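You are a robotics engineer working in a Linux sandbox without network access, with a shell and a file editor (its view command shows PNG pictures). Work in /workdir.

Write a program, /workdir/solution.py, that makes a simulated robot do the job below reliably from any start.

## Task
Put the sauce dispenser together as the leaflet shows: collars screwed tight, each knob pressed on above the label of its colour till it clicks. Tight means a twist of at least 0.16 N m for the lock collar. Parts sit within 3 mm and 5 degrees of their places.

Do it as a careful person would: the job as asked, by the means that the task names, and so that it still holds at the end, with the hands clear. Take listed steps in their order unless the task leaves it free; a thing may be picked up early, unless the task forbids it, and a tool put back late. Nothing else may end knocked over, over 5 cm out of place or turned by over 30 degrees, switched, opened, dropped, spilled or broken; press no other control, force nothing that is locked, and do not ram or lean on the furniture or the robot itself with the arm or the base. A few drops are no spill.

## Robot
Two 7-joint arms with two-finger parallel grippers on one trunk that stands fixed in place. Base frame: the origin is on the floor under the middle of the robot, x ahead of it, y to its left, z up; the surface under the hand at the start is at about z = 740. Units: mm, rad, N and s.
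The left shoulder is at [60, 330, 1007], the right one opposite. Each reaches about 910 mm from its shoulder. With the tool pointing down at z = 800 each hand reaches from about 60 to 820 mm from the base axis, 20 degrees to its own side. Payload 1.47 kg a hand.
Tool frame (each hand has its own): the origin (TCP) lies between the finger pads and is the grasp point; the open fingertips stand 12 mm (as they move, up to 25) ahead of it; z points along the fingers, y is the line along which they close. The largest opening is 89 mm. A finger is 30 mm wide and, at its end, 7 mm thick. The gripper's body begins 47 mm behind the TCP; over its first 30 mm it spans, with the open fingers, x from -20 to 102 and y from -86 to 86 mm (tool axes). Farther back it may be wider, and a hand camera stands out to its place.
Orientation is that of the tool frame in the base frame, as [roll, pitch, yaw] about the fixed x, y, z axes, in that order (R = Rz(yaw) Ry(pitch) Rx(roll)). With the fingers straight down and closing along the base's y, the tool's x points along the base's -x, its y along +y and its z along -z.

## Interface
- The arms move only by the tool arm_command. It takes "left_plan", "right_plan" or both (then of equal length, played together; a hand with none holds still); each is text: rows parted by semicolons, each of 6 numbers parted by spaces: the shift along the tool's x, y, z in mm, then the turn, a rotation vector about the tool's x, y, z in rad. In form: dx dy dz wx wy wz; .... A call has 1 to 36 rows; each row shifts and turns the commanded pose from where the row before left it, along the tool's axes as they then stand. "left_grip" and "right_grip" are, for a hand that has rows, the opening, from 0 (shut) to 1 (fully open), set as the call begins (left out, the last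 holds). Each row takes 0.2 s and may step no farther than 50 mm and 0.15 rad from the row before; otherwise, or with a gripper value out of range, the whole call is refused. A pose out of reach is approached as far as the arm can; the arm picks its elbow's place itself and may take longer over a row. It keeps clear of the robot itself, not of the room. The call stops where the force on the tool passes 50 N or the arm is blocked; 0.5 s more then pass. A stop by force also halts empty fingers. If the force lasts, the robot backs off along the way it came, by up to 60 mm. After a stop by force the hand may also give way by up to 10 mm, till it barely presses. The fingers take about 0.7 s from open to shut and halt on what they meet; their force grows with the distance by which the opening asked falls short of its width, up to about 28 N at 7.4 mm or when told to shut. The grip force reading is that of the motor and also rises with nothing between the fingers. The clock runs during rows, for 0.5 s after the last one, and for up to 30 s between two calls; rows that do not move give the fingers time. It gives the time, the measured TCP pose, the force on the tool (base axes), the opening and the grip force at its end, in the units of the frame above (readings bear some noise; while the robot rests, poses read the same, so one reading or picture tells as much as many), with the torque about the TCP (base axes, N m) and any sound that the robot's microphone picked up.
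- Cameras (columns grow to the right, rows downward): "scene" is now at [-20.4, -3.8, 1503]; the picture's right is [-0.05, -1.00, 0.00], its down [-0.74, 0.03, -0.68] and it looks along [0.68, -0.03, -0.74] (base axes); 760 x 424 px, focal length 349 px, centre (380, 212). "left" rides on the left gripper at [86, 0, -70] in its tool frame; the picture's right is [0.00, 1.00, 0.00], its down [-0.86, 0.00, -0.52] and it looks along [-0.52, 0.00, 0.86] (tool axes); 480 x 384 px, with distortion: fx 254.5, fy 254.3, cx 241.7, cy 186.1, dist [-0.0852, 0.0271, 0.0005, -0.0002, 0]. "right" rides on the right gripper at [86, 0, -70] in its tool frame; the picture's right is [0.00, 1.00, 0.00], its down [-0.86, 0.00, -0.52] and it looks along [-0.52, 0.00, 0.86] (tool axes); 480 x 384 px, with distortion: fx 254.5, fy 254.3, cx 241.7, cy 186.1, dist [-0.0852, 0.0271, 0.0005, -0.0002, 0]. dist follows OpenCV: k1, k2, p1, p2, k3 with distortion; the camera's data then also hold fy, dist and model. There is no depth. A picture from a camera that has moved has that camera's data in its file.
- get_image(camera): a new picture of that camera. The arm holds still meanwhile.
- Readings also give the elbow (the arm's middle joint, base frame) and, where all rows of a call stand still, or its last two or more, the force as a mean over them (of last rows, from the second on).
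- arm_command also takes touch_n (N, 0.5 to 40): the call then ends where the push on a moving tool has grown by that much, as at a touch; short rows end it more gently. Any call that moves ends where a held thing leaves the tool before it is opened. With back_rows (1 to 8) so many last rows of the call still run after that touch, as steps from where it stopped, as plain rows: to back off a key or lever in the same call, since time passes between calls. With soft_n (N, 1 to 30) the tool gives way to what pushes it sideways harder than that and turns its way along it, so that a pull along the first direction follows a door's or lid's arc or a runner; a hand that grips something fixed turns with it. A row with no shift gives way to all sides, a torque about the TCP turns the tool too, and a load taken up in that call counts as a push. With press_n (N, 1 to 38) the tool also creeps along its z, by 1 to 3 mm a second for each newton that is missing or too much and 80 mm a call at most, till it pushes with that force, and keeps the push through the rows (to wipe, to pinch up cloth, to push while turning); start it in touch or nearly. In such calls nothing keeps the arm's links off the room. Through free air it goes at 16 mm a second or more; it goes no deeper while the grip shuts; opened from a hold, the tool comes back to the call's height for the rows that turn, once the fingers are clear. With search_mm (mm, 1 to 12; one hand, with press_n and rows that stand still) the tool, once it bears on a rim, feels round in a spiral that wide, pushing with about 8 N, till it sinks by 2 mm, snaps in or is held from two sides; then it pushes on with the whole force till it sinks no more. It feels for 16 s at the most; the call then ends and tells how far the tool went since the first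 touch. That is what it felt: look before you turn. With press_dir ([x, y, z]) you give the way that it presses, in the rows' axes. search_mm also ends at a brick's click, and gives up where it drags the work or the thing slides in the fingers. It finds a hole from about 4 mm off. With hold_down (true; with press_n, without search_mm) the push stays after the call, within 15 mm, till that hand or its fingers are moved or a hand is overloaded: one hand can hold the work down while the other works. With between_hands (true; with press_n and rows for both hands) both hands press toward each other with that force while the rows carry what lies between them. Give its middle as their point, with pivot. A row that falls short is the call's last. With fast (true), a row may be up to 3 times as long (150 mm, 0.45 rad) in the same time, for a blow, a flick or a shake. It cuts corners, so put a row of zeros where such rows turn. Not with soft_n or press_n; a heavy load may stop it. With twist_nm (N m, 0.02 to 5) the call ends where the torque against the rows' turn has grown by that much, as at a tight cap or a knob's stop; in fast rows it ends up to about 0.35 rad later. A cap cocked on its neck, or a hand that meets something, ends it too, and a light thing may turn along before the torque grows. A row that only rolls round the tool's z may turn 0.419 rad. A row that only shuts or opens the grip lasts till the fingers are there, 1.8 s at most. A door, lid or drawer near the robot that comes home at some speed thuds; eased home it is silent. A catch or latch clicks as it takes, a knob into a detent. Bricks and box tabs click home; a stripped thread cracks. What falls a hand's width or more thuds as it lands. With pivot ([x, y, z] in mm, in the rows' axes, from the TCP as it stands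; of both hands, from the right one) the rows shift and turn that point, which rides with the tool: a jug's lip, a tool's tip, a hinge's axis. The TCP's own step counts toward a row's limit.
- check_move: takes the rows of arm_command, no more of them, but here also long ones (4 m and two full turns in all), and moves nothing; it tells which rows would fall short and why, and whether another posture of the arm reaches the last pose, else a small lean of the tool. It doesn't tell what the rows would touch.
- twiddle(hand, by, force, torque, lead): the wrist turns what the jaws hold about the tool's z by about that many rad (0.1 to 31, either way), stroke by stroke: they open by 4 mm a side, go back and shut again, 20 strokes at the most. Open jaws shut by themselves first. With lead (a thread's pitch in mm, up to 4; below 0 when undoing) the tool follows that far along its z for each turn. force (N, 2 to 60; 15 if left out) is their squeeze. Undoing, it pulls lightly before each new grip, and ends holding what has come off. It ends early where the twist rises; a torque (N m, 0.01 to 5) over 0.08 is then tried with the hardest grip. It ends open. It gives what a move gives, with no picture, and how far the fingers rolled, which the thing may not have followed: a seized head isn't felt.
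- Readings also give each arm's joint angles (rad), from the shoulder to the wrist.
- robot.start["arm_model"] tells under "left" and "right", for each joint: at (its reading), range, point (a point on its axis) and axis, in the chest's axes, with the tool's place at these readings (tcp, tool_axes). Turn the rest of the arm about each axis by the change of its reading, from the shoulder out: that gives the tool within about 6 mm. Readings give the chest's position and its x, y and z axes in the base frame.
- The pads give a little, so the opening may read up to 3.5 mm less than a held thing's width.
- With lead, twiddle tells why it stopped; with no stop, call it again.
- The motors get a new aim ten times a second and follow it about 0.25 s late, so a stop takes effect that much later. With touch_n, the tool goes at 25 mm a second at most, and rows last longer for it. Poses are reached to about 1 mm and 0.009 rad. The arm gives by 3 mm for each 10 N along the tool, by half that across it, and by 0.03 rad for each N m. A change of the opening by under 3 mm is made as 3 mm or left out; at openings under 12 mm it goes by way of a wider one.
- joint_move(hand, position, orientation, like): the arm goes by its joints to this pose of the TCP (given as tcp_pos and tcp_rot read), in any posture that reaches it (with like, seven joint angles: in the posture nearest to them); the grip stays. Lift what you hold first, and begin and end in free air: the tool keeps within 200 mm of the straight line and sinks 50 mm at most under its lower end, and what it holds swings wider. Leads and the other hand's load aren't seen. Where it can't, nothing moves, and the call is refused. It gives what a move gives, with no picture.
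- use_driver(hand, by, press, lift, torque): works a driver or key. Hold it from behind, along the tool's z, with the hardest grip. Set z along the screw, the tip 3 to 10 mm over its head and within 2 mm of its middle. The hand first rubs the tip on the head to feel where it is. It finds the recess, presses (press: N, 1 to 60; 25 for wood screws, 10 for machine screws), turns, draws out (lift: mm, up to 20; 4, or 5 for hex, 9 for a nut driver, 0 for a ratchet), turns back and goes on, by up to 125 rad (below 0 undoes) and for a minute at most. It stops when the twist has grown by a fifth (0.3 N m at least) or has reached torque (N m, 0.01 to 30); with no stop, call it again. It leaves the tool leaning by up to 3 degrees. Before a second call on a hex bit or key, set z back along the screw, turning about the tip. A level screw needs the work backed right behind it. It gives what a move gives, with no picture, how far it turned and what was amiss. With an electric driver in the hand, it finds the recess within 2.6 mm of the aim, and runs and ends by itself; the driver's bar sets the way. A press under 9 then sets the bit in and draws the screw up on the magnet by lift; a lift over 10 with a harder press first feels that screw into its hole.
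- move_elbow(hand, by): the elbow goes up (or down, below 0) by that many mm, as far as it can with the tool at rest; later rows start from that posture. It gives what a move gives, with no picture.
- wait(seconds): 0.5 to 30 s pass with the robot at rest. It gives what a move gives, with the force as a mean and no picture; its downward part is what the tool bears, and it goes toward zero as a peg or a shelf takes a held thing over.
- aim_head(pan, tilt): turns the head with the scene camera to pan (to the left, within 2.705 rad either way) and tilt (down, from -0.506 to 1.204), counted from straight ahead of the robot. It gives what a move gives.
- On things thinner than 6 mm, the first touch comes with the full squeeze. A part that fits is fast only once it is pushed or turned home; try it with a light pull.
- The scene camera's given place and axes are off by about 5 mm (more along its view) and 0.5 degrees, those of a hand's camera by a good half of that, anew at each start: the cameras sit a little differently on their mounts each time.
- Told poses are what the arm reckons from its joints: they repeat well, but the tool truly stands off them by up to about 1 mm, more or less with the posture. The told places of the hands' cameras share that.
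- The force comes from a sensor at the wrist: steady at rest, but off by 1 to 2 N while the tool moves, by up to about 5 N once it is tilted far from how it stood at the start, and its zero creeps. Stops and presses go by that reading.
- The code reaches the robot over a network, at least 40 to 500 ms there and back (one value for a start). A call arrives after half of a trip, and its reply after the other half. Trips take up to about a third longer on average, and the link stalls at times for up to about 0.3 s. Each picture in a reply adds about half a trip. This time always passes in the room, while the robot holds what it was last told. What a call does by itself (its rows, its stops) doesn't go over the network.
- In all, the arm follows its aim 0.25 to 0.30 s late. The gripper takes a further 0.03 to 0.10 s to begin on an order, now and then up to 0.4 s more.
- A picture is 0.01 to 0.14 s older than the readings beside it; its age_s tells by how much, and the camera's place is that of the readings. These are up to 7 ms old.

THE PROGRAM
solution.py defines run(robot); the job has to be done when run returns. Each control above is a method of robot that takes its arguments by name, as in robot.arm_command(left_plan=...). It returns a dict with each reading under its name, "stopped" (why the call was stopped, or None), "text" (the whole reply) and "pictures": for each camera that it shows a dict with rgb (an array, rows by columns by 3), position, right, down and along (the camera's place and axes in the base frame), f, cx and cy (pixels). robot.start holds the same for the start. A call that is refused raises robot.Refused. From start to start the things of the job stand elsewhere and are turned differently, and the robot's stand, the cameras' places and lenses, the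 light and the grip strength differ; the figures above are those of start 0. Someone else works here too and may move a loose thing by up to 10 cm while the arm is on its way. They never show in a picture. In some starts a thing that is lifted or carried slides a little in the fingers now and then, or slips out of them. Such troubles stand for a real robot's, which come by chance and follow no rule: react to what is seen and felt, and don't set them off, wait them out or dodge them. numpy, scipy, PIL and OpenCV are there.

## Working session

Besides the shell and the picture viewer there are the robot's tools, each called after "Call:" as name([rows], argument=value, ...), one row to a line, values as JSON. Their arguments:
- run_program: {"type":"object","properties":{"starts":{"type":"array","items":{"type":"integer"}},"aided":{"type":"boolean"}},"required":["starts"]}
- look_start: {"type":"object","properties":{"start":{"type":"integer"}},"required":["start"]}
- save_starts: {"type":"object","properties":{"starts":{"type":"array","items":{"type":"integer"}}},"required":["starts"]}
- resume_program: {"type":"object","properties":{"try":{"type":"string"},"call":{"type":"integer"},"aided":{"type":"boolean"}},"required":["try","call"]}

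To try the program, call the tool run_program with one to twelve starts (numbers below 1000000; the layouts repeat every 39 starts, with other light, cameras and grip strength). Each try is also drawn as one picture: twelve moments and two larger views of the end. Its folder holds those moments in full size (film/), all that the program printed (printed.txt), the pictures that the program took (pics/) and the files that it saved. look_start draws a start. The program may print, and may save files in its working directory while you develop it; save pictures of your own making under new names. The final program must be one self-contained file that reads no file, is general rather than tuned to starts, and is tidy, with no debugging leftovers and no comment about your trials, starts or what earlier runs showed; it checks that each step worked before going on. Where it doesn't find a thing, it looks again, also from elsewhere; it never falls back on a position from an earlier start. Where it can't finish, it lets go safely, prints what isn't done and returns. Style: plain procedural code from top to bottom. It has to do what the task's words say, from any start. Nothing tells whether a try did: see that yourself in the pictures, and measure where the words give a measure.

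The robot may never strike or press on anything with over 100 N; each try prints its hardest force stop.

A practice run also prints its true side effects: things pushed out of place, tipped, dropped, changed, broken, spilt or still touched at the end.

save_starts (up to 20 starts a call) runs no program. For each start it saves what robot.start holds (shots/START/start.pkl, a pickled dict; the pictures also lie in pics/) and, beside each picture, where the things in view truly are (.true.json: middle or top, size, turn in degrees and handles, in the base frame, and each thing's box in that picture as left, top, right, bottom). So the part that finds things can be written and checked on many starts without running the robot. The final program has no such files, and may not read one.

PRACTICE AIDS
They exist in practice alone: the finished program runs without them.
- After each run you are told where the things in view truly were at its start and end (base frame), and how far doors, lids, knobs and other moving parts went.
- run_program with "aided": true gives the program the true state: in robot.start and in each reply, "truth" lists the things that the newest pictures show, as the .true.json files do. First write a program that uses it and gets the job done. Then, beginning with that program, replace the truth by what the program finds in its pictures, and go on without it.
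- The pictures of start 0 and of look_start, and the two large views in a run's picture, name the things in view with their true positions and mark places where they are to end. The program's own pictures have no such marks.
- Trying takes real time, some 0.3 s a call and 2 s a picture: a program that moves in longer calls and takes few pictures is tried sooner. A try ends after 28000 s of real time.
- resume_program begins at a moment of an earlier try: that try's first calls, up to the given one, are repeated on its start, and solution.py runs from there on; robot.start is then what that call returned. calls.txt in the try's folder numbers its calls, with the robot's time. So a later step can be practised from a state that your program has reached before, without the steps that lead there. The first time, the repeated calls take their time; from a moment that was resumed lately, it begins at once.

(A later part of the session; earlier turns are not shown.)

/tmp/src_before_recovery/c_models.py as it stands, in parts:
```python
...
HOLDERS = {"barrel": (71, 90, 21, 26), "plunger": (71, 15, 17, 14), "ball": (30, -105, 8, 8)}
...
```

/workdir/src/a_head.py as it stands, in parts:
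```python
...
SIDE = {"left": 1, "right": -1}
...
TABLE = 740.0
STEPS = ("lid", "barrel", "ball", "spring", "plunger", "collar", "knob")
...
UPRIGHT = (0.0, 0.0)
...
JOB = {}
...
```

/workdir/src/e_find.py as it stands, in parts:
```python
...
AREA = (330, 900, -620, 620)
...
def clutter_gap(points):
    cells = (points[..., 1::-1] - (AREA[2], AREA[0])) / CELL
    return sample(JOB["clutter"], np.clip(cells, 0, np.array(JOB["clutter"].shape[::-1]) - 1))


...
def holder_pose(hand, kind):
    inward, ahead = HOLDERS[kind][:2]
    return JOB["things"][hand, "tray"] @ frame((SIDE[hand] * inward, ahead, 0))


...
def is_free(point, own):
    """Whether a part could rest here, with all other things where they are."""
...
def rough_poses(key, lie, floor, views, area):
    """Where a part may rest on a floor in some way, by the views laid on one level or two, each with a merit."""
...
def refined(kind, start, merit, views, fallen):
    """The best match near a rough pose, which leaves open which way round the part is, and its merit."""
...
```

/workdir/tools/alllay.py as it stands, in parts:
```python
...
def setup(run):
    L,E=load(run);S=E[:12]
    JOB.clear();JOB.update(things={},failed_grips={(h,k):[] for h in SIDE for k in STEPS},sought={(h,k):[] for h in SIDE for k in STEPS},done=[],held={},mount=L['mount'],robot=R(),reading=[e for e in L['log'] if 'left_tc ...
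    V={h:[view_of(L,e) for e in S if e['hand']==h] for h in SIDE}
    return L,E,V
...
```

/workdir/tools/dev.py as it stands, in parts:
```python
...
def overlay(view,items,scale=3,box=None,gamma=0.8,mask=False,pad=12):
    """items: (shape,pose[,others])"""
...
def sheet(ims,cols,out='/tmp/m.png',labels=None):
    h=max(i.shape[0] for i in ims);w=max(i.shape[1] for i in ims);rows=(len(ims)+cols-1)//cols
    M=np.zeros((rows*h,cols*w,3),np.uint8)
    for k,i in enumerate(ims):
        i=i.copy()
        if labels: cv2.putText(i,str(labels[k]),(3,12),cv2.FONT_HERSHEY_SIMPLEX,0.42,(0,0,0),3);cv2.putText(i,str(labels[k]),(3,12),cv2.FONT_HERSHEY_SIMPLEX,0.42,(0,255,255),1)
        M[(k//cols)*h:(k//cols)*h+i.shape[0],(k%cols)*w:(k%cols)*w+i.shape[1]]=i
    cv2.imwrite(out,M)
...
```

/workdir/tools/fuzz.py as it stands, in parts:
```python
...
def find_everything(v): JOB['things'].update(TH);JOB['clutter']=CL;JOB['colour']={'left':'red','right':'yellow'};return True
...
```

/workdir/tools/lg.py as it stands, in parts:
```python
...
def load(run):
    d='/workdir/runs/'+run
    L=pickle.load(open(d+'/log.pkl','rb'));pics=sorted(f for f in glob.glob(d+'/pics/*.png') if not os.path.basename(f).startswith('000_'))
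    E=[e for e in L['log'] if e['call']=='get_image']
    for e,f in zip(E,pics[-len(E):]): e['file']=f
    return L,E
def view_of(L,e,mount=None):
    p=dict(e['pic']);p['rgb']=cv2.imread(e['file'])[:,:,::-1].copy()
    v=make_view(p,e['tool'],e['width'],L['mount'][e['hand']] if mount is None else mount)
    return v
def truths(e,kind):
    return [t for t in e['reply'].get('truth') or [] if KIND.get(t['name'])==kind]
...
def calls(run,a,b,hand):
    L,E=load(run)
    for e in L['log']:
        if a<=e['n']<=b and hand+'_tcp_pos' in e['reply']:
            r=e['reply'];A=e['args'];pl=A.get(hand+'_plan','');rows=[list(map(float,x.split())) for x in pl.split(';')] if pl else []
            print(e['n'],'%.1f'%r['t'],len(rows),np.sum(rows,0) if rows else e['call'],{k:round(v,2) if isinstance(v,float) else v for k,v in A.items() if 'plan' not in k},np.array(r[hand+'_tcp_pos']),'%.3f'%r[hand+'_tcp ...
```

```bash
cd /workdir; for s in 1 4 11 15 18 24; do echo "=== $s"; grep -E "PLANNED|DROP|TROUBLE|FAILED|SEARCHED|check_seat .* False|STOP|inspect" runs/024_start$s/log.txt | cut -c1-150 | head -24; done
```

```text
=== 1
  59.5 #33 PLANNED {('left', 'collar'): 0.26, ('left', 'barrel'): 0.44, ('right', 'plunger'): 0.51}
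 176.7 #118 DROP left barrel 0.44 [712.3, 146.4, 864.4]
 181.8 #122 TROUBLE in ('approach', 'left', 'barrel') the barrel slipped out of the fingers
 189.8 #127   check_seat left barrel False
 197.3 #134 TROUBLE in ('measure_from_above',) the barrel is not where it was
 206.4 #139   check_seat left barrel False
 214.2 #146 TROUBLE in ('measure_from_above',) the barrel is not where it was
 252.6 #175   check_seat left ball False
 261.2 #180   check_seat left ball False
 288.2 #197   inspect ('left', 'ball') [519.9, 200.5, 754.0] True
 288.2 #197 SEARCHED ('left', 'ball') True [520.8, 200.0, 754.2] 
 299.5 #206 TROUBLE in ('pick_up',) the jaws did not close on the ball
 307.3 #211   check_seat left ball False
 333.4 #228   inspect ('left', 'ball') [448.0, 2.0, 748.0] False
 338.0 #231   inspect ('left', 'ball') [496.0, 24.0, 840.0] True
 338.0 #231 SEARCHED ('left', 'ball') True [492.6, 19.5, 840.0] 
 368.6 #245 TROUBLE in ('pick_up',) the jaws did not close on the ball
 376.8 #250   check_seat left ball False
 403.0 #267   inspect ('left', 'ball') [754.0, -172.0, 748.0] False
 407.8 #270   inspect ('left', 'ball') [404.0, -100.0, 748.0] False
 412.2 #273   inspect ('left', 'ball') [452.0, -36.0, 840.0] True
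 412.2 #273 SEARCHED ('left', 'ball') True [457.3, -16.9, 840.0] err [14.3, 247.1, 92.0] yaw 0.0 tilt 0.0/0
 412.2 #273 TROUBLE in ('pick_up',) there is no room to grip the ball
 435.3 #279   check_seat left ball False
=== 4
  69.2 #36 PLANNED {('left', 'plunger'): 0.28, ('right', 'spring'): 0.37, ('right', 'knob'): 0.21}
 297.7 #184 DROP right spring 0.37 [567.4, -183.8, 872.6]
 303.0 #188 TROUBLE in ('approach', 'right', 'spring') the spring slipped out of the fingers
 311.2 #193   check_seat right spring False
 343.1 #210   inspect ('right', 'spring') [567.5, -183.8, 764.8] True
 343.1 #210 SEARCHED ('right', 'spring') True [567.7, -184.0, 764.3] err [0.7, 0.0, 0.3] yaw 0.0 tilt 0.0/0
 424.3 #265 DROP left plunger 0.28 [654.0, 201.8, 846.3]
 429.8 #269 TROUBLE in ('approach', 'left', 'plunger') the plunger slipped out of the fingers
 556.1 #340 STOP stopped in row 21 (right hand): the torque grew by the amount asked; the commanded pose is now the measured one
 612.1 #380 TROUBLE in ('approach', 'left', 'collar') the place for the collar is not to be seen
 662.5 #414 TROUBLE in ('approach', 'left', 'collar') the place for the collar is not to be seen
 716.3 #448 TROUBLE in ('approach', 'left', 'collar') the place for the collar is not to be seen
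 770.2 #482 TROUBLE in ('approach', 'left', 'collar') the place for the collar is not to be seen
 824.6 #516 TROUBLE in ('approach', 'left', 'collar') the place for the collar is not to be seen
 883.0 #550 TROUBLE in ('approach', 'left', 'collar') the place for the collar is not to be seen
 883.0 #550 FAILED left collar
=== 11
  74.9 #38 PLANNED {('left', 'collar'): 0.76, ('right', 'ball'): 0.3, ('left', 'barrel'): 0.06}
  74.9 #40 STOP stopped in row 5 (left hand): the held thing left the tool; the commanded pose is now the measured one
  76.9 #40 TROUBLE in ('approach', 'left', 'lid') the lid slipped out of the fingers
 115.5 #59   inspect ('left', 'lid') [724.7, 266.9, 776.8] True
 115.5 #59 SEARCHED ('left', 'lid') True [724.3, 267.2, 775.7] err [0.3, 0.1, -1.3] yaw 0.4 tilt 0.0/0
 260.6 #156 DROP left barrel 0.06 [622.7, 134.7, 797.2]
 266.9 #160 TROUBLE in ('approach', 'left', 'barrel') the barrel slipped out of the fingers
 302.2 #183   check_seat left ball False
 311.0 #188   check_seat left ball False
 349.0 #210   inspect ('left', 'ball') [565.0, 194.4, 754.0] True
 349.0 #210 SEARCHED ('left', 'ball') True [565.3, 194.0, 754.2] err [60.3, 519.0, 6.2] yaw 0.0 tilt 0.0/0
 360.3 #218 TROUBLE in ('pick_up',) the jaws did not close on the ball
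 368.4 #223   check_seat left ball False
 398.7 #240   inspect ('left', 'ball') [536.0, -170.0, 748.0] False
 403.1 #243   inspect ('left', 'ball') [702.0, -172.0, 748.0] False
 406.7 #246   inspect ('left', 'ball') [702.0, -26.0, 840.0] True
 406.7 #246 SEARCHED ('left', 'ball') True [703.2, -33.5, 840.0] err [198.2, 291.5, 92.0] yaw 0.0 tilt 0.0/0
 419.4 #255 TROUBLE in ('pick_up',) the jaws did not close on the ball
 428.3 #260   check_seat left ball False
 469.2 #282   inspect ('left', 'ball') [580.0, 6.0, 840.0] False
 472.0 #285   inspect ('left', 'ball') [570.0, -26.0, 840.0] True
 472.0 #285 SEARCHED ('left', 'ball') True [565.8, -29.0, 840.0] err [60.8, 296.0, 92.0] yaw 0.0 tilt 0.0/0
 500.8 #299 TROUBLE in ('pick_up',) the jaws did not close on the ball
 510.6 #304   check_seat left ball False
=== 15
  55.8 #33 PLANNED {('right', 'barrel'): 0.09, ('right', 'knob'): 0.26, ('right', 'plunger'): 0.98}
 133.3 #85 DROP right barrel 0.09 [758.0, -267.7, 827.2]
 141.0 #89 TROUBLE in ('approach', 'right', 'barrel') the barrel slipped out of the fingers
 149.7 #94   check_seat right barrel False
 157.9 #101 TROUBLE in ('measure_from_above',) the barrel is not where it was
 251.5 #180 TROUBLE in ('approach', 'right', 'ball') the place for the ball is not to be seen
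 292.9 #214 TROUBLE in ('approach', 'right', 'ball') the place for the ball is not to be seen
 334.6 #248 TROUBLE in ('approach', 'right', 'ball') the place for the ball is not to be seen
 377.3 #282 TROUBLE in ('approach', 'right', 'ball') the place for the ball is not to be seen
 419.5 #314   check_seat right ball False
 427.2 #319   check_seat right ball False
 453.7 #336   inspect ('right', 'ball') [564.3, -305.8, 754.0] True
 453.7 #336 SEARCHED ('right', 'ball') True [564.7, -305.9, 754.1] err [38.7, -228.9, -18.9] yaw 0.0 tilt 0.0/10
 466.8 #345 TROUBLE in ('pick_up',) the jaws did not close on the ball
 466.8 #345 FAILED right ball
=== 18
  81.0 #49 PLANNED {('left', 'ball'): 0.07, ('right', 'plunger'): 0.9, ('right', 'collar'): 0.63}
 218.7 #153 DROP left ball 0.07 [519.6, 145.4, 790.3]
 224.4 #157 TROUBLE in ('approach', 'left', 'ball') the ball slipped out of the fingers
 233.2 #162   check_seat left ball False
 268.0 #184   inspect ('left', 'ball') [518.0, 146.0, 748.0] True
 268.0 #184 SEARCHED ('left', 'ball') True [517.7, 144.8, 748.0] err [-1.3, -1.2, -0.0] yaw 0.0 tilt 0.0/1
 440.2 #310 DROP right plunger 0.90 [592.0, -231.9, 888.8]
 443.7 #314 TROUBLE in ('approach', 'right', 'plunger') the plunger slipped out of the fingers
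 466.0 #328 DROP right collar 0.63 [600.0, -343.9, 944.2]
 470.8 #332 TROUBLE in ('approach', 'right', 'collar') the collar slipped out of the fingers
 476.2 #337   check_seat right collar False
 511.8 #359   inspect ('right', 'collar') [678.9, -374.2, 753.1] True
 511.8 #359 SEARCHED ('right', 'collar') True [678.5, -373.8, 753.3] err [0.5, -0.8, 1.3] yaw 0.0 tilt 180.0/180
 606.4 #421 TROUBLE in ('approach', 'right', 'collar') the place for the collar is not to be seen
 645.4 #455 TROUBLE in ('approach', 'right', 'collar') the place for the collar is not to be seen
 683.7 #489 TROUBLE in ('approach', 'right', 'collar') the place for the collar is not to be seen
 721.4 #523 TROUBLE in ('approach', 'right', 'collar') the place for the collar is not to be seen
 759.1 #557 TROUBLE in ('approach', 'right', 'collar') the place for the collar is not to be seen
 759.1 #557 FAILED right collar
=== 24
  62.0 #36 PLANNED {('left', 'barrel'): 0.95, ('left', 'spring'): 0.21, ('right', 'knob'): 0.84}
  91.9 #62 TROUBLE in ('measure_from_above',) the lid is not where it was
 124.2 #81   inspect ('right', 'lid') [696.3, -203.8, 776.3] True
 124.2 #81 SEARCHED ('right', 'lid') True [696.4, -204.1, 775.7] err [0.4, 1.4, -1.3] yaw -0.1 tilt 0.0/0
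 167.7 #119 STOP stopped in row 4 (right hand): the held thing left the tool; the commanded pose is now the measured one
 169.2 #119 TROUBLE in ('pick_up',) the barrel slipped out of the fingers
 204.8 #138   inspect ('right', 'barrel') [759.9, -113.1, 799.2] True
 204.8 #138 SEARCHED ('right', 'barrel') True [759.2, -113.2, 799.3] err [0.2, 0.8, 0.3] yaw 0.4 tilt 0.0/0
 264.6 #178 DROP left barrel 0.95 [625.1, 132.2, 863.7]
 267.9 #182 TROUBLE in ('approach', 'left', 'barrel') the barrel slipped out of the fingers
 275.7 #187   check_seat left barrel False
 366.0 #234 SEARCHED ('left', 'barrel') False
 366.0 #234 FAILED left barrel
```

```bash
cd /workdir; head -8 runs/024_start7/log.txt | cut -c1-200; grep -nE "PLANNED|DROP|TROUBLE|FAILED|SEARCHED|check_seat .* False|STOP|inspect|GRASP .* collar|DONE" runs/024_start7/log.txt | cut -c1-170
```

```text
  34.3 #20 FOUND True missing [('right', 'collar')]
  57.6 #25   body q 0.84 err [1.0, -0.3, -1.0] yaw 0.0 tilt 0.0/0
  57.6 #25 SLIDE [-24   0   0]
  64.0 #28   feel free z 822.5 F [-0.2, 0.3, -0.1] T [-0.05, -0.02, 0.01] w 33.5
  75.4 #36   body q 0.85 err [-0.2, 0.0, -1.1] yaw -0.4 tilt 0.0/0
  84.6 #41   body q 0.87 err [0.4, 1.8, -0.3] yaw -0.5 tilt 0.0/0
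  84.6 #42 GRASP left ('left', 'lid') [617.19, 269.15, 794.44, -0.0, -0.0, -0.0] tw 0.11 open 29
  89.5 #45   loose lid q 0.84 [676.0, 268.7, 776.0] err [1.0, 0.7, -1.0] yaw -0.2 tilt 0.0/0
10:  97.7 #49 PLANNED {('right', 'collar'): 0.11, ('left', 'barrel'): 1.08, ('right', 'spring'): 0.77}
21: 126.0 #64 DONE left lid
36: 180.7 #93 DONE right lid
59: 241.3 #134 DONE right barrel
63: 263.2 #145 DROP left barrel 1.08 [590.6, -66.7, 857.7]
64: 267.9 #149 TROUBLE in ('approach', 'left', 'barrel') the barrel slipped out of the fingers
68: 277.2 #154   check_seat left barrel False
120: 407.8 #253 TROUBLE in ('pass_gate', 'left') the barrel does not go in
174: 580.5 #374 TROUBLE in ('pass_gate', 'left') the barrel does not go in
194: 650.8 #416   check_seat left barrel False
198: 660.9 #421   check_seat left barrel False
237: 755.6 #488   check_seat left barrel False
241: 765.8 #493   check_seat left barrel False
270: 834.2 #541 DONE left barrel
282: 862.7 #559 DONE left ball
293: 894.4 #579 DONE right ball
298: 915.0 #591 DROP right spring 0.77 [524.7, -88.9, 890.1]
299: 919.9 #595 TROUBLE in ('approach', 'right', 'spring') the spring slipped out of the fingers
302: 928.5 #600   check_seat right spring False
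304: 960.2 #617   inspect ('right', 'spring') [525.7, -88.6, 852.6] True
305: 960.2 #617 SEARCHED ('right', 'spring') True [525.7, -88.7, 853.3] err [-0.3, 0.3, 1.3] yaw 0.0 tilt 0.0/0
318: 993.0 #642 DONE right spring
331:1032.5 #667 DONE left spring
345:1067.2 #689 DONE left plunger
359:1103.5 #710 DONE right plunger
361:1151.0 #732   inspect ('right', 'collar') [427.9, 117.7, 762.1] False
362:1155.0 #735   inspect ('right', 'collar') [475.0, 40.9, 854.1] False
363:1159.8 #738   inspect ('right', 'collar') [624.0, -21.3, 854.1] False
365:1201.7 #757   inspect ('right', 'collar') [626.8, 345.7, 761.6] True
366:1201.7 #757 SEARCHED ('right', 'collar') True [629.4, 344.0, 765.1] err [95.4, -32.0, 17.1] yaw 0.0 tilt 102.8/0
371:1223.5 #768 TROUBLE in ('pick_up',) the jaws did not close on the collar
372:1265.4 #789   inspect ('right', 'collar') [430.0, 115.2, 762.1] False
373:1269.9 #792   inspect ('right', 'collar') [473.9, 43.1, 854.2] False
375:1311.2 #811   inspect ('right', 'collar') [725.9, 344.0, 767.4] True
376:1311.2 #811 SEARCHED ('right', 'collar') True [727.2, 343.2, 761.8] err [193.2, -32.8, 13.8] yaw 0.0 tilt 98.4/0
381:1334.2 #823 TROUBLE in ('pick_up',) the jaws did not close on the collar
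382:1372.0 #844   inspect ('right', 'collar') [472.9, 43.5, 854.1] False
384:1413.8 #863   inspect ('right', 'collar') [631.7, 345.9, 760.0] True
385:1413.8 #863 SEARCHED ('right', 'collar') True [633.7, 344.3, 750.8] err [99.7, -31.7, 2.8] yaw 0.0 tilt 97.6/0
389:1426.6 #870 STOP stopped in row 5 (left hand): the force on the tool passed its limit at 50 N (the readings are from after the stop); the commanded pose is now the me
390:1428.5 #870 TROUBLE in ('pick_up',) the arm did not get where it was sent: stopped in row 5 (left hand): the force on the tool passed its limit at 50 N (the readings 
394:1452.7 #881 STOP stopped in row 1 (left hand): the force on the tool passed its limit at 71 N (the readings are from after the stop); the commanded pose is now the me
395:1453.8 #881 TROUBLE in ('pick_up',) the arm did not get where it was sent: stopped in row 1 (left hand): the force on the tool passed its limit at 71 N (the readings 
396:1453.8 #883 STOP stopped in row 1 (left hand): the held thing left the tool; the commanded pose is now the measured one
400:1478.8 #892 STOP stopped in row 1 (left hand): the force on the tool passed its limit at 71 N (the readings are from after the stop); the commanded pose is now the me
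401:1480.0 #892 TROUBLE in ('pick_up',) the arm did not get where it was sent: stopped in row 1 (left hand): the force on the tool passed its limit at 71 N (the readings 
406:1508.9 #906 TROUBLE in ('pick_up',) the jaws did not close on the collar
407:1508.9 #906 FAILED right collar
```

```bash
cd /workdir; cat > /tmp/t.py <<'E'
import sys;sys.argv=['x']
exec(open('/workdir/tools/alllay.py').read().split("if __name__")[0])
L,E,V=setup('024_start7');ok=find_everything(V)
print(ok,[k for k in [(h,k) for h in SIDE for k in STEPS] if k not in JOB['things']])
for t in {(t['name'],tuple(t['centre'])):t for e in E[:12] for t in e['reply'].get('truth') or []}.values():
    print(t['name'],t['centre'],t.get('size'),t.get('yaw'))
p=np.array([516,-257,752.]);print(is_free(p,('right','collar')),clutter_gap(p[None]))
for k in HOLDERS: print(k,holder_pose('right',k)[:3,3])
for k,v in JOB['things'].items():
    if k[0]=='right': print(k,v[:3,3])
for pose,m in rough_poses(('right','collar'),UPRIGHT,TABLE+2,V['right'],AREA)[:7]: print(pose[:3,3],m,refined('collar',pose,m,V['right'],False)[1])
E
python3 /tmp/t.py
```

```text
True [('right', 'collar')]
sauce dispenser [562.0, -29.0, 784.0] [240.0, 140.0, 88.0] 145.0
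spout lid [661.0, 268.0, 777.0] [116.0, 168.0, 65.0] -90.0
pump barrel [710.0, 155.0, 799.0] [40.0, 40.0, 110.0] -90.0
valve ball [470.0, 354.0, 748.0] [16.0, 16.0, 16.0] 92.0
pump spring [576.0, 163.0, 764.0] [25.0, 24.0, 40.0] 106.0
pump plunger [635.0, 155.0, 791.0] [25.0, 25.0, 95.0] -90.0
spout lid [661.0, -328.0, 777.0] [116.0, 168.0, 65.0] -90.0
pump barrel [710.0, -215.0, 799.0] [40.0, 40.0, 110.0] -90.0
valve ball [462.0, -340.0, 748.0] [16.0, 16.0, 16.0] 111.0
pump spring [565.0, -210.0, 764.0] [25.0, 24.0, 40.0] -90.0
pump plunger [500.0, -191.0, 791.0] [25.0, 25.0, 95.0] -75.0
lock collar [534.0, 376.0, 748.0] [44.0, 42.0, 17.0] -1.0
red pump knob [399.0, 367.0, 751.0] [36.0, 36.0, 23.0] 129.0
lock collar [516.0, -257.0, 752.0] [44.0, 42.0, 17.0] 5.0
yellow pump knob [530.0, -360.0, 755.0] [36.0, 36.0, 23.0] -90.0
first pump tray [620.0, 225.0, 753.0] [220.0, 280.0, 26.0] -90.0
cane basket [545.0, -528.0, 760.0] [214.0, 214.0, 40.0] -90.0
teal t-shirt [707.0, 459.0, 788.0] None None
second pump tray [620.0, -285.0, 753.0] [220.0, 280.0, 26.0] -90.0
leaflet [880.0, 16.0, 873.0] [420.0, 193.0, 265.0] -89.0
False [157.79]
barrel [ 709.53 -214.49  740.  ]
plunger [ 634.53 -214.18  740.  ]
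ball [ 514.36 -254.67  740.  ]
('right', 'tray') [ 619.23 -285.11  740.  ]
('right', 'lid') [ 674.96 -327.79  743.43]
('right', 'barrel') [ 710.   -214.62  745.38]
('right', 'knob') [ 529.77 -359.86  744.75]
('right', 'spring') [ 564.58 -209.6   744.39]
('right', 'plunger') [ 499.4  -190.49  745.05]
('right', 'ball') [ 462. -340.  740.]
[ 738. -194.  744.] 0.19702006876468658 0.19854270782480124
[618.  32. 740.] 0.18625301122665405 0.09964530936234667
[670. 120. 744.] 0.18585796654224396 0.1421148484379766
[572.  64. 740.] 0.1838935911655426 0.15202811511887293
[742. 118. 744.] 0.17623431980609894 0.14257401051766047
[638.  74. 740.] 0.17521527409553528 0.08930085094759517
[ 734. -248.  744.] 0.1645416021347046 0.19269854740215092
```

```bash
cd /workdir; grep -H "held thing left" runs/0{16,17,18,19,20,22,23,24}_*/log.txt | cut -c1-110; grep -lH "held thing left" runs/*/calls.txt | head -30; head -c 1500 runs/024_start24/calls.txt
```

```text
runs/016_start1/log.txt: 570.4 #343 STOP stopped in row 9 (left hand): the held thing left the tool; the comma
runs/016_start1/log.txt: 572.9 #343 TROUBLE in ('set_down', 'left') the left arm did not get where it was sent
runs/016_start2/log.txt:  69.0 #34 STOP stopped in row 4 (left hand): the held thing left the tool; the comman
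runs/016_start2/log.txt:  70.3 #34 TROUBLE in ('approach', 'left', 'lid') the left arm did not get where it wa
runs/017_start3/log.txt: 128.9 #63 STOP stopped in row 6 (right hand): the held thing left the tool; the comma
runs/017_start3/log.txt: 290.7 #161 STOP stopped in row 22 (left hand): the held thing left the tool; the comm
runs/018_start7/log.txt: 808.3 #444 STOP stopped in row 13 (right hand): the held thing left the tool; the com
runs/020_start11/log.txt: 269.7 #162 STOP stopped in row 4 (right hand): the held thing left the tool; the com
runs/024_start11/log.txt:  74.9 #40 STOP stopped in row 5 (left hand): the held thing left the tool; the comma
runs/024_start24/log.txt: 167.7 #119 STOP stopped in row 4 (right hand): the held thing left the tool; the com
runs/024_start7/log.txt:1453.8 #883 STOP stopped in row 1 (left hand): the held thing left the tool; the comma
1 4.7 s joint_move
2 9.1 s joint_move
3 9.9 s arm_command
4 10.0 s get_image
5 10.1 s get_image
6 12.4 s arm_command
7 12.5 s get_image
8 12.6 s get_image
9 15.2 s arm_command
10 15.3 s get_image
11 15.3 s get_image
12 20.2 s arm_command
13 20.2 s get_image
14 20.3 s get_image
15 24.2 s arm_command
16 24.2 s get_image
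17 24.3 s get_image
18 28.5 s arm_command
19 28.5 s get_image
20 28.6 s get_image
21 43.0 s check_move
22 46.6 s arm_command
23 46.7 s check_move
24 49.8 s arm_command
25 49.8 s get_image
26 50.0 s check_move
27 52.0 s arm_command
28 52.0 s get_image
29 52.2 s check_move
30 52.4 s check_move
31 55.0 s arm_command
32 55.1 s get_image
33 56.0 s arm_command
34 59.2 s arm_command
35 60.6 s arm_command
36 62.0 s arm_command
37 62.1 s check_move
38 66.8 s arm_command
39 66.9 s get_image
40 67.4 s check_move
41 68.6 s arm_command
42 68.7 s get_image
43 70.4 s arm_command
44 71.2 s arm_command
45 73.8 s arm_command
46 75.1 s arm_command
47 76.5 s arm_command
48 76.6 s check_move
49 78.8 s arm_command
50 78.9 s get_image
51 79.1 s check_move
52 82.3 s arm_command
53 82.4 s check_move
54 85.9 s arm_command
55 85.9 s get_image
56 86.2 s check_move
57 86.3 s check_move
58 89.3 s arm_command
59 89.4 s get_image
60 89.5 s check_move
61 91.9 s arm_command
62 92.0 s get_image
63 92.2 s check_move
64 95.4 s arm_command
65 95.5 s check_move
66 98.5 s arm_command
67 99.3 s arm_command
68 99.3 s get_image
69 101.5 s arm_command
70 101.6 s get_image
71 103.6 s arm_command
72 103.8 sgrep: runs/023_*/log.txt: No such file or directory
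```

```bash
cd /workdir; cat > /tmp/t.py <<'E'
exec(open('/workdir/tools/lg.py').read())
L,E=load('024_start24')
S=[e for e in E if e['n']>182]
for e in S: print(e['n'],e['hand'],e['stage'][-1:],[ (t['centre'],t.get('tilt'),t.get('yaw')) for t in truths(e,'barrel') if t['centre'][1]>50])
ims=[overlay(view_of(L,e),[],1) for e in S[:7]+S[-1:]]
sheet(ims,4,labels=[e['n'] for e in S[:7]+S[-1:]])
E
python3 /tmp/t.py
```

```text
187 left [('look_into_well', 'left', 'barrel')] [([622.0, 104.0, 874.0], 43, 178.0)]
191 left [('search_for',)] [([622.0, 104.0, 874.0], 43, 178.0)]
193 left [('search_for',)] [([622.0, 104.0, 874.0], 43, 178.0)]
195 left [('search_for',)] [([622.0, 104.0, 874.0], 43, 178.0)]
197 left [('search_for',)] [([622.0, 104.0, 874.0], 43, 178.0)]
199 left [('search_for',)] [([622.0, 104.0, 874.0], 43, 178.0)]
201 left [('search_for',)] [([622.0, 104.0, 874.0], 43, 178.0)]
207 right [('search_for',)] [([622.0, 104.0, 874.0], 43, 178.0)]
209 right [('search_for',)] [([622.0, 104.0, 874.0], 43, 178.0)]
211 right [('search_for',)] [([622.0, 104.0, 874.0], 43, 178.0)]
213 right [('search_for',)] [([622.0, 104.0, 874.0], 43, 178.0)]
215 right [('search_for',)] [([622.0, 104.0, 874.0], 43, 178.0)]
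217 right [('search_for',)] [([622.0, 104.0, 874.0], 43, 178.0)]
224 left [('search_for',)] [([622.0, 104.0, 874.0], 43, 178.0)]
226 left [('search_for',)] [([622.0, 104.0, 874.0], 43, 178.0)]
228 left [('search_for',)] [([622.0, 104.0, 874.0], 43, 178.0)]
230 left [('search_for',)] [([622.0, 104.0, 874.0], 43, 178.0)]
232 left [('search_for',)] [([622.0, 104.0, 874.0], 43, 178.0)]
234 left [('search_for',)] [([622.0, 104.0, 874.0], 43, 178.0)]
```

View /tmp/m.png

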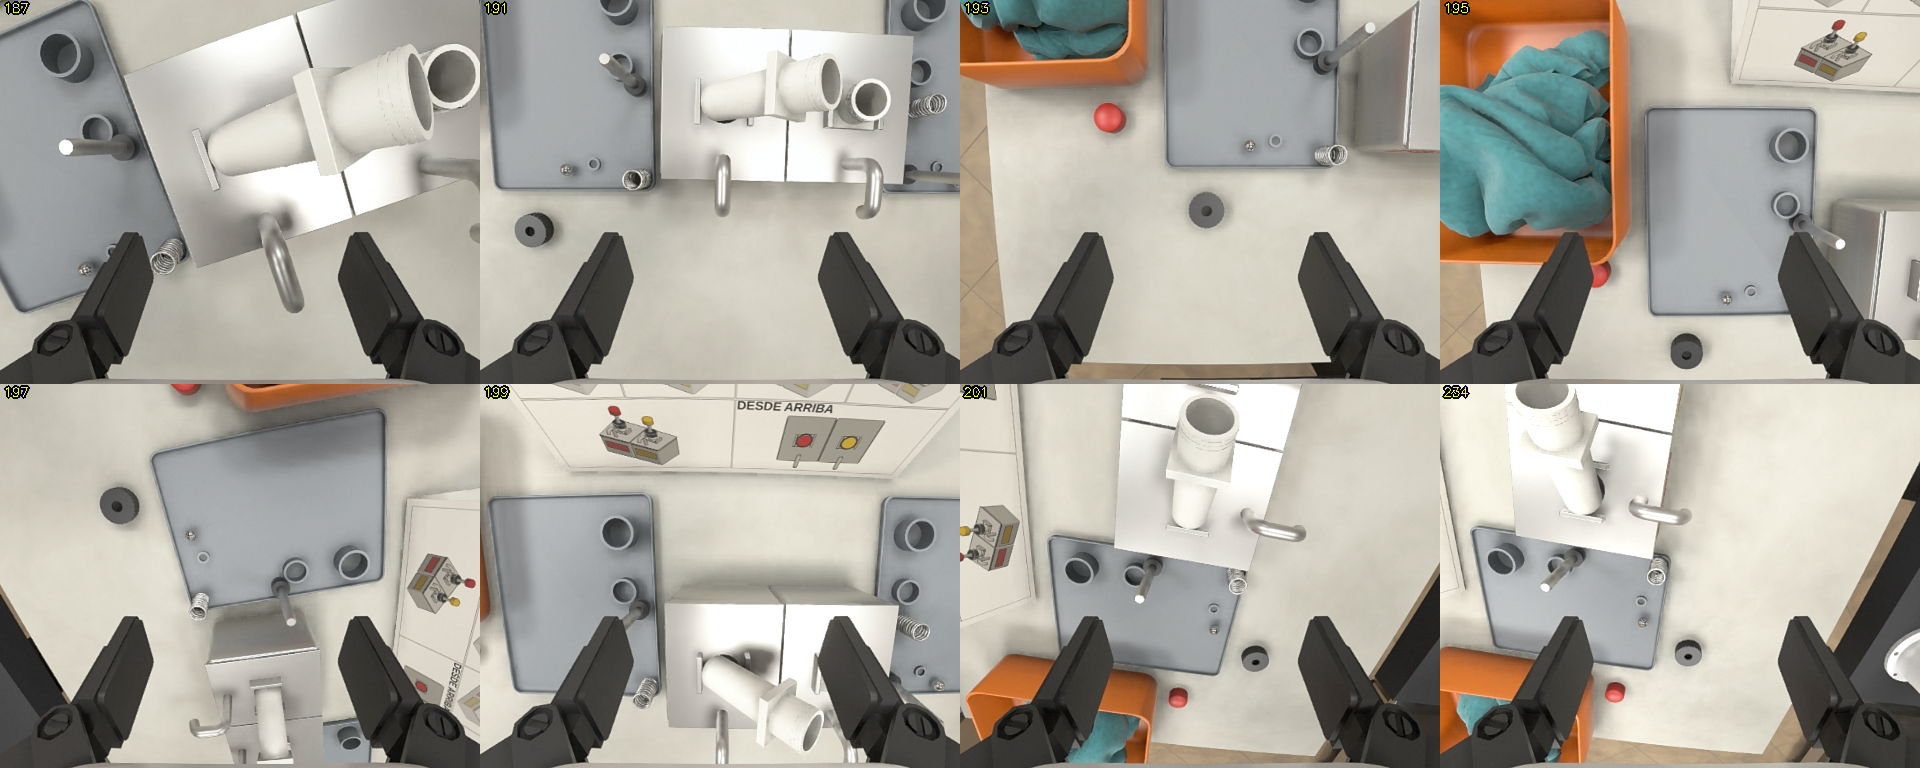

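```bash
cd /workdir; cat > /tmp/t.py <<'E'
import pickle,numpy as np,glob
for r in ['016_start1','016_start2','017_start3','018_start7','020_start11','024_start11','024_start24']:
    L=pickle.load(open(f'/workdir/runs/{r}/log.pkl','rb'))['log']
    for i,e in enumerate(L):
        s=e['reply'].get('stopped') or ''
        if 'held thing left' in s:
            h='left' if 'left hand' in s else 'right'
            j=i
            while j>0 and not (L[j]['args'].get(h+'_grip')==0.0): j-=1
            g=L[j]['reply'];n=len(e['args'][h+'_plan'].split(';'))
            print(r,e['n'],s[11:18],'of',n,'w',g[h+'_width'],'grasp at',g[h+'_tcp_pos'],'slip at',e['reply'][h+'_tcp_pos'],'dt %.1f'%(e['reply']['t']-g['t']),'calls',e['n']-L[j]['n'],e['reply'].get('heard'))
E
python3 /tmp/t.py
```

```text
016_start1 343 row 9 ( of 18 w 35.6 grasp at [581.2, 6.2, 938.9] slip at [655.4, 192.0, 961.3] dt 12.2 calls 8 None
016_start2 34 row 4 ( of 15 w 11.9 grasp at [617.1, 216.8, 794.3] slip at [616.8, 216.6, 910.1] dt 2.7 calls 2 None
017_start3 63 row 6 ( of 23 w 12.0 grasp at [670.8, -381.5, 794.5] slip at [668.5, -374.5, 926.9] dt 3.2 calls 2 None
017_start3 161 row 22  of 22 w 32.4 grasp at [738.6, 200.9, 858.1] slip at [738.6, 203.6, 892.9] dt 12.6 calls 4 None
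018_start7 444 row 13  of 20 w 35.6 grasp at [530.2, -359.4, 771.0] slip at [514.5, -209.9, 971.5] dt 5.5 calls 3 None
020_start11 162 row 4 ( of 4 w 32.0 grasp at [642.0, -195.7, 858.4] slip at [642.2, -195.9, 893.1] dt 1.7 calls 1 None
024_start11 40 row 5 ( of 19 w 11.9 grasp at [667.7, 267.9, 793.5] slip at [667.4, 267.9, 931.0] dt 3.7 calls 3 None
024_start24 119 row 4 ( of 4 w 31.6 grasp at [756.6, -115.1, 858.3] slip at [756.6, -115.2, 893.5] dt 1.5 calls 1 None
```

```bash
cd /workdir; cat > /tmp/t.py <<'E'
exec(open('/workdir/tools/lg.py').read())
ims=[];lab=[]
for run,k,n0 in (('024_start18','plunger',314),('024_start1','barrel',122),('024_start15','barrel',89),('024_start11','barrel',160),('024_start4','plunger',269),('024_start7','barrel',149)):
    L,E=load(run)
    S=[e for e in E if e['n']>n0][:1]
    allT=[(t['centre'],t.get('tilt')) for e in E if n0<e['n']<n0+80 for t in truths(e,k)]
    print(run,k,sorted(set((tuple(c),t) for c,t in allT))[:5])
    ims+=[overlay(view_of(L,e),[],1) for e in S];lab+=[run+' %d'%e['n'] for e in S]
sheet(ims,3,labels=lab)
E
python3 /tmp/t.py
```

```text
024_start18 plunger [((584.0, -71.0, 874.0), 0), ((594.0, -231.0, 879.0), 0)]
024_start1 barrel [((486.0, -67.0, 812.0), 0), ((715.0, 207.0, 763.0), 87)]
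024_start15 barrel [((525.0, -77.0, 812.0), 0), ((526.0, -78.0, 911.0), 0), ((526.0, -77.0, 833.0), 0), ((566.0, 93.0, 799.0), 0), ((761.0, -264.0, 799.0), 0)]
024_start11 barrel [((623.0, 135.0, 799.0), 0), ((635.0, -88.0, 812.0), 0)]
024_start4 plunger [((608.0, -43.0, 938.0), 0), ((609.0, -43.0, 874.0), 0), ((655.0, 202.0, 791.0), 0), ((660.0, -149.0, 791.0), 0)]
024_start7 barrel [((493.0, 3.0, 812.0), 0), ((589.0, -67.0, 831.0), 0), ((589.0, -66.0, 824.0), 0), ((589.0, -66.0, 831.0), 1), ((589.0, -66.0, 910.0), 0)]
```

View /tmp/m.png

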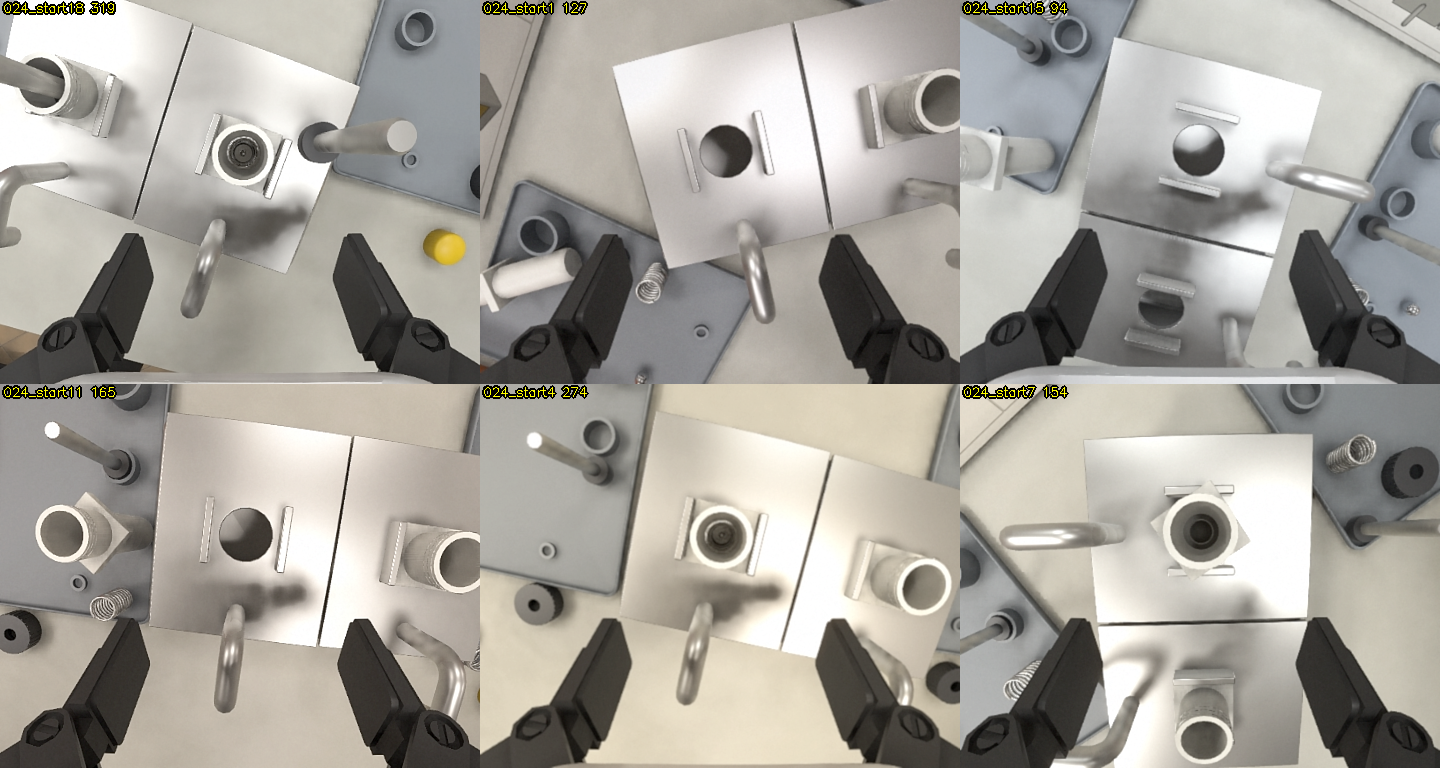

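```bash
cd /workdir; cat > /tmp/t.py <<'E'
exec(open('/workdir/tools/lg.py').read())
calls('024_start7',864,895,'left')
L,E=load('024_start7')
S=[e for e in E if e['n'] in (757,811,863)]+[e for e in E if 863<e['n']<895]
sheet([overlay(view_of(L,e),[],1) for e in S[:6]],3,labels=[e['n'] for e in S[:6]])
E
python3 /tmp/t.py; sed -n 385,407p runs/024_start7/log.txt | cut -c1-150
```

```text
865 1416.6 1 [  7.44   2.4  -19.05  -0.    -0.     0.01] {'left_grip': 1.0} [615.5 296.1 841.4] 1.222 F [ 0.1  0.5 -0.3] T-0.01 w 88.9  
869 1426.6 36 [ 42.32 -38.67 -75.43  -0.14  -0.7    2.71] {'left_grip': 0.68} [633.6 348.7 931.9] -1.541 F [ 0.   0.5 -0.4] T0.02 w 60.8  
870 1428.5 5 [ 35.3   -0.24 114.69   0.    -0.     0.01] {'left_grip': 0.68} [633.7 347.7 844. ] -1.548 F [0.  0.8 1. ] T0.04 w 60.8 stopped in row 5 (left hand):  
872 1430.0 0 arm_command {} [633.6 347.4 844. ] -1.548 F [0.1 0.6 0.6] T0.03 w 60.8  
874 1438.5 36 [-30.47  38.48 -91.49   0.14   0.69  -2.71] {'left_grip': 1.0} [615.4 296.3 931.9] 1.211 F [ 0.   0.6 -0.3] T-0.01 w 88.9  
875 1440.2 4 [-35.21   0.    82.83   0.     0.    -0.01] {'left_grip': 1.0} [614.8 296.6 841.1] 1.218 F [ 0.2  0.6 -0.5] T0.01 w 88.9  
879 1450.3 36 [ 43.08 -39.33 -75.67  -0.15  -0.69   2.7 ] {'left_grip': 0.68} [631.2 348.7 931.5] -1.534 F [-0.1  0.5 -0.5] T0.02 w 60.8  
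880 1452.7 5 [ 35.3   -0.24 114.69   0.    -0.     0.01] {'left_grip': 0.68} [641.  348.8 841.8] -1.529 F [-5.9  0.7 44. ] T-0.01 w 67.1  
881 1453.8 1 [ 8.49  9.4  28.69 -0.02  0.01  0.01] {'left_grip': 0.68} [642.3 348.2 842.2] -1.530 F [-1.8 -1.2  5.9] T0.03 w 60.8 stopped in row 1 (left hand):  
883 1455.9 0 arm_command {} [643.8 349.1 843.1] -1.532 F [0.6 0.4 2.2] T0.03 w 60.8 stopped in row 1 (left hand):  
885 1464.5 36 [-39.    38.09 -94.49   0.09   0.66  -2.7 ] {'left_grip': 1.0} [615.5 296.6 932.7] 1.217 F [ 0.1  0.4 -0.6] T0.02 w 88.9  
886 1466.2 4 [-35.22  -0.03  82.82   0.     0.    -0.01] {'left_grip': 1.0} [614.7 297.2 842.2] 1.227 F [ 0.   0.5 -0.5] T0.01 w 88.9  
890 1476.1 36 [ 41.03 -35.86 -75.73  -0.14  -0.69   2.68] {'left_grip': 0.59} [628.3 343.9 932.2] -1.508 F [ 0.1  0.5 -0.5] T0.04 w 52.8  
891 1478.8 5 [ 35.32  -0.23 114.69   0.    -0.     0.01] {'left_grip': 0.59} [638.6 344.3 842.5] -1.505 F [-5.3 -1.  45.8] T0.09 w 53.3  
892 1480.0 1 [ 7.62 10.1  29.72 -0.02  0.02  0.01] {'left_grip': 0.59} [639.7 346.4 838.1] -1.503 F [0.4 0.6 2.9] T-0.01 w 54.9 stopped in row 1 (left hand):  
894 1481.4 0 arm_command {} [639.5 346.7 838.3] -1.506 F [-0.2  0.1  2.8] T0.03 w 52.8  
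1413.8 #863 SEARCHED ('right', 'collar') True [633.7, 344.3, 750.8] err [99.7, -31.7, 2.8] yaw 0.0 tilt 97.6/0
1416.6 #866   loose collar q 0.40 [632.3, 344.6, 750.9] err [98.3, -31.4, 2.9] yaw 0.0 tilt 97.6/0
1416.6 #866 GRASP right ('right', 'collar') none
1416.6 #867 GRASP left ('right', 'collar') [632.29, 348.72, 771.54, -1.55, -0.3, -0.0] tw -1.58 open 60
1426.6 #870 STOP stopped in row 5 (left hand): the force on the tool passed its limit at 50 N (the readings are from after the stop); the commanded po
1428.5 #870 TROUBLE in ('pick_up',) the arm did not get where it was sent: stopped in row 5 (left hand): the force on the tool passed its limit at 50 
1440.2 #876   loose collar q 0.40 [632.4, 345.1, 751.1] err [98.4, -30.9, 3.1] yaw 0.0 tilt 97.6/0
1440.2 #876 GRASP right ('right', 'collar') none
1440.2 #877 GRASP left ('right', 'collar') [632.34, 349.15, 771.66, -1.54, -0.3, -0.0] tw -1.58 open 60
1452.7 #881 STOP stopped in row 1 (left hand): the force on the tool passed its limit at 71 N (the readings are from after the stop); the commanded po
1453.8 #881 TROUBLE in ('pick_up',) the arm did not get where it was sent: stopped in row 1 (left hand): the force on the tool passed its limit at 71 
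1453.8 #883 STOP stopped in row 1 (left hand): the held thing left the tool; the commanded pose is now the measured one
1466.2 #887   loose collar q 0.38 [629.2, 341.8, 751.1] err [95.2, -34.2, 3.1] yaw 0.0 tilt 97.6/0
1466.2 #887 GRASP right ('right', 'collar') none
1466.2 #888 GRASP left ('right', 'collar') [628.99, 345.88, 771.7, -1.52, -0.3, -0.0] tw -1.54 open 52
1478.8 #892 STOP stopped in row 1 (left hand): the force on the tool passed its limit at 71 N (the readings are from after the stop); the commanded po
1480.0 #892 TROUBLE in ('pick_up',) the arm did not get where it was sent: stopped in row 1 (left hand): the force on the tool passed its limit at 71 
1489.5 #897   loose collar q 0.35 [629.5, 341.7, 751.1] err [95.5, -34.3, 3.1] yaw 0.0 tilt 97.6/0
1489.5 #897 GRASP right ('right', 'collar') none
1489.5 #898 GRASP left ('right', 'collar') [629.41, 345.75, 771.74, -1.54, -0.3, -0.0] tw -1.57 open 52
1504.0 #903   feel free z 771.9 F [0.0, 0.5, -0.3] T [-0.09, 0.0, 0.01] w 52.8
1508.9 #906 TROUBLE in ('pick_up',) the jaws did not close on the collar
1508.9 #906 FAILED right collar
```

View /tmp/m.png

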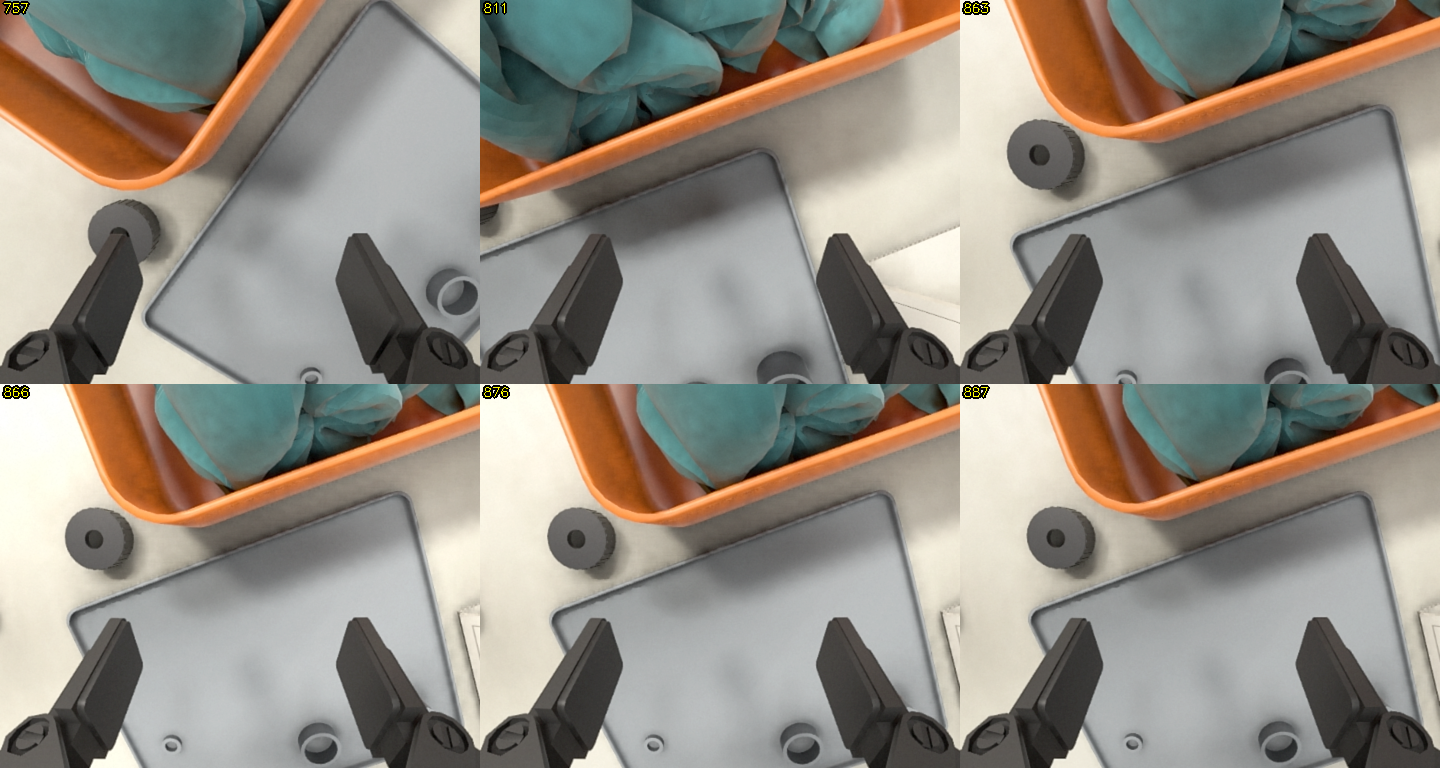

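```bash
cd /workdir; cat tools/fallen.py; for s in 9 11 13 16 20 22; do grep -c . runs/020_start$s/log.txt; done
```

```text
exec(open('/workdir/tools/lg.py').read())
RUNS=['019_start2']+['020_start%d'%s for s in (9,11,13,16,20)]
def scenes(runs=RUNS):
    """per run and hand: survey views, truths, close views; sets JOB"""
    for run in runs:
        L,E=load(run)
        E0=[e for e in E[:12]]
        JOB.clear();JOB.update(things={},misses={(h,k):[] for h in SIDE for k in STEPS},done=[],held={},mount=L['mount'])
        JOB['clutter']=find_clutter([view_of(L,e) for e in E0])
        for h in SIDE:
            S=[e for e in E if e['stage'] and e['stage'][0][0]=='final_survey' and e['hand']==h]
            C=[e for e in E if e['stage'] and e['stage'][0][0]=='final_close' and e['hand']==h]
            JOB['things']={k:v for k,v in S[0]['things'].items() if k[1] in('body','tray','lid')}
            JOB['done']=[(x,'lid') for x in SIDE];JOB['colour']={'left':'red','right':'yellow'}
            T=[t for t in {(t['name'],tuple(t['centre'])):t for e in S for t in e['reply']['truth']}.values() if KIND.get(t['name']) in STEPS[1:]]
            yield run,h,[view_of(L,e) for e in S],T,[view_of(L,e) for e in C]
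def own(T,h): return [t for t in T if (t['centre'][1]-station()[1,3])*SIDE[h]>0]
def close_view(C,t): return min(C,key=lambda v:np.linalg.norm(v['eye'][:2]-t['centre'][:2]))
67
63
58
68
69
24
```

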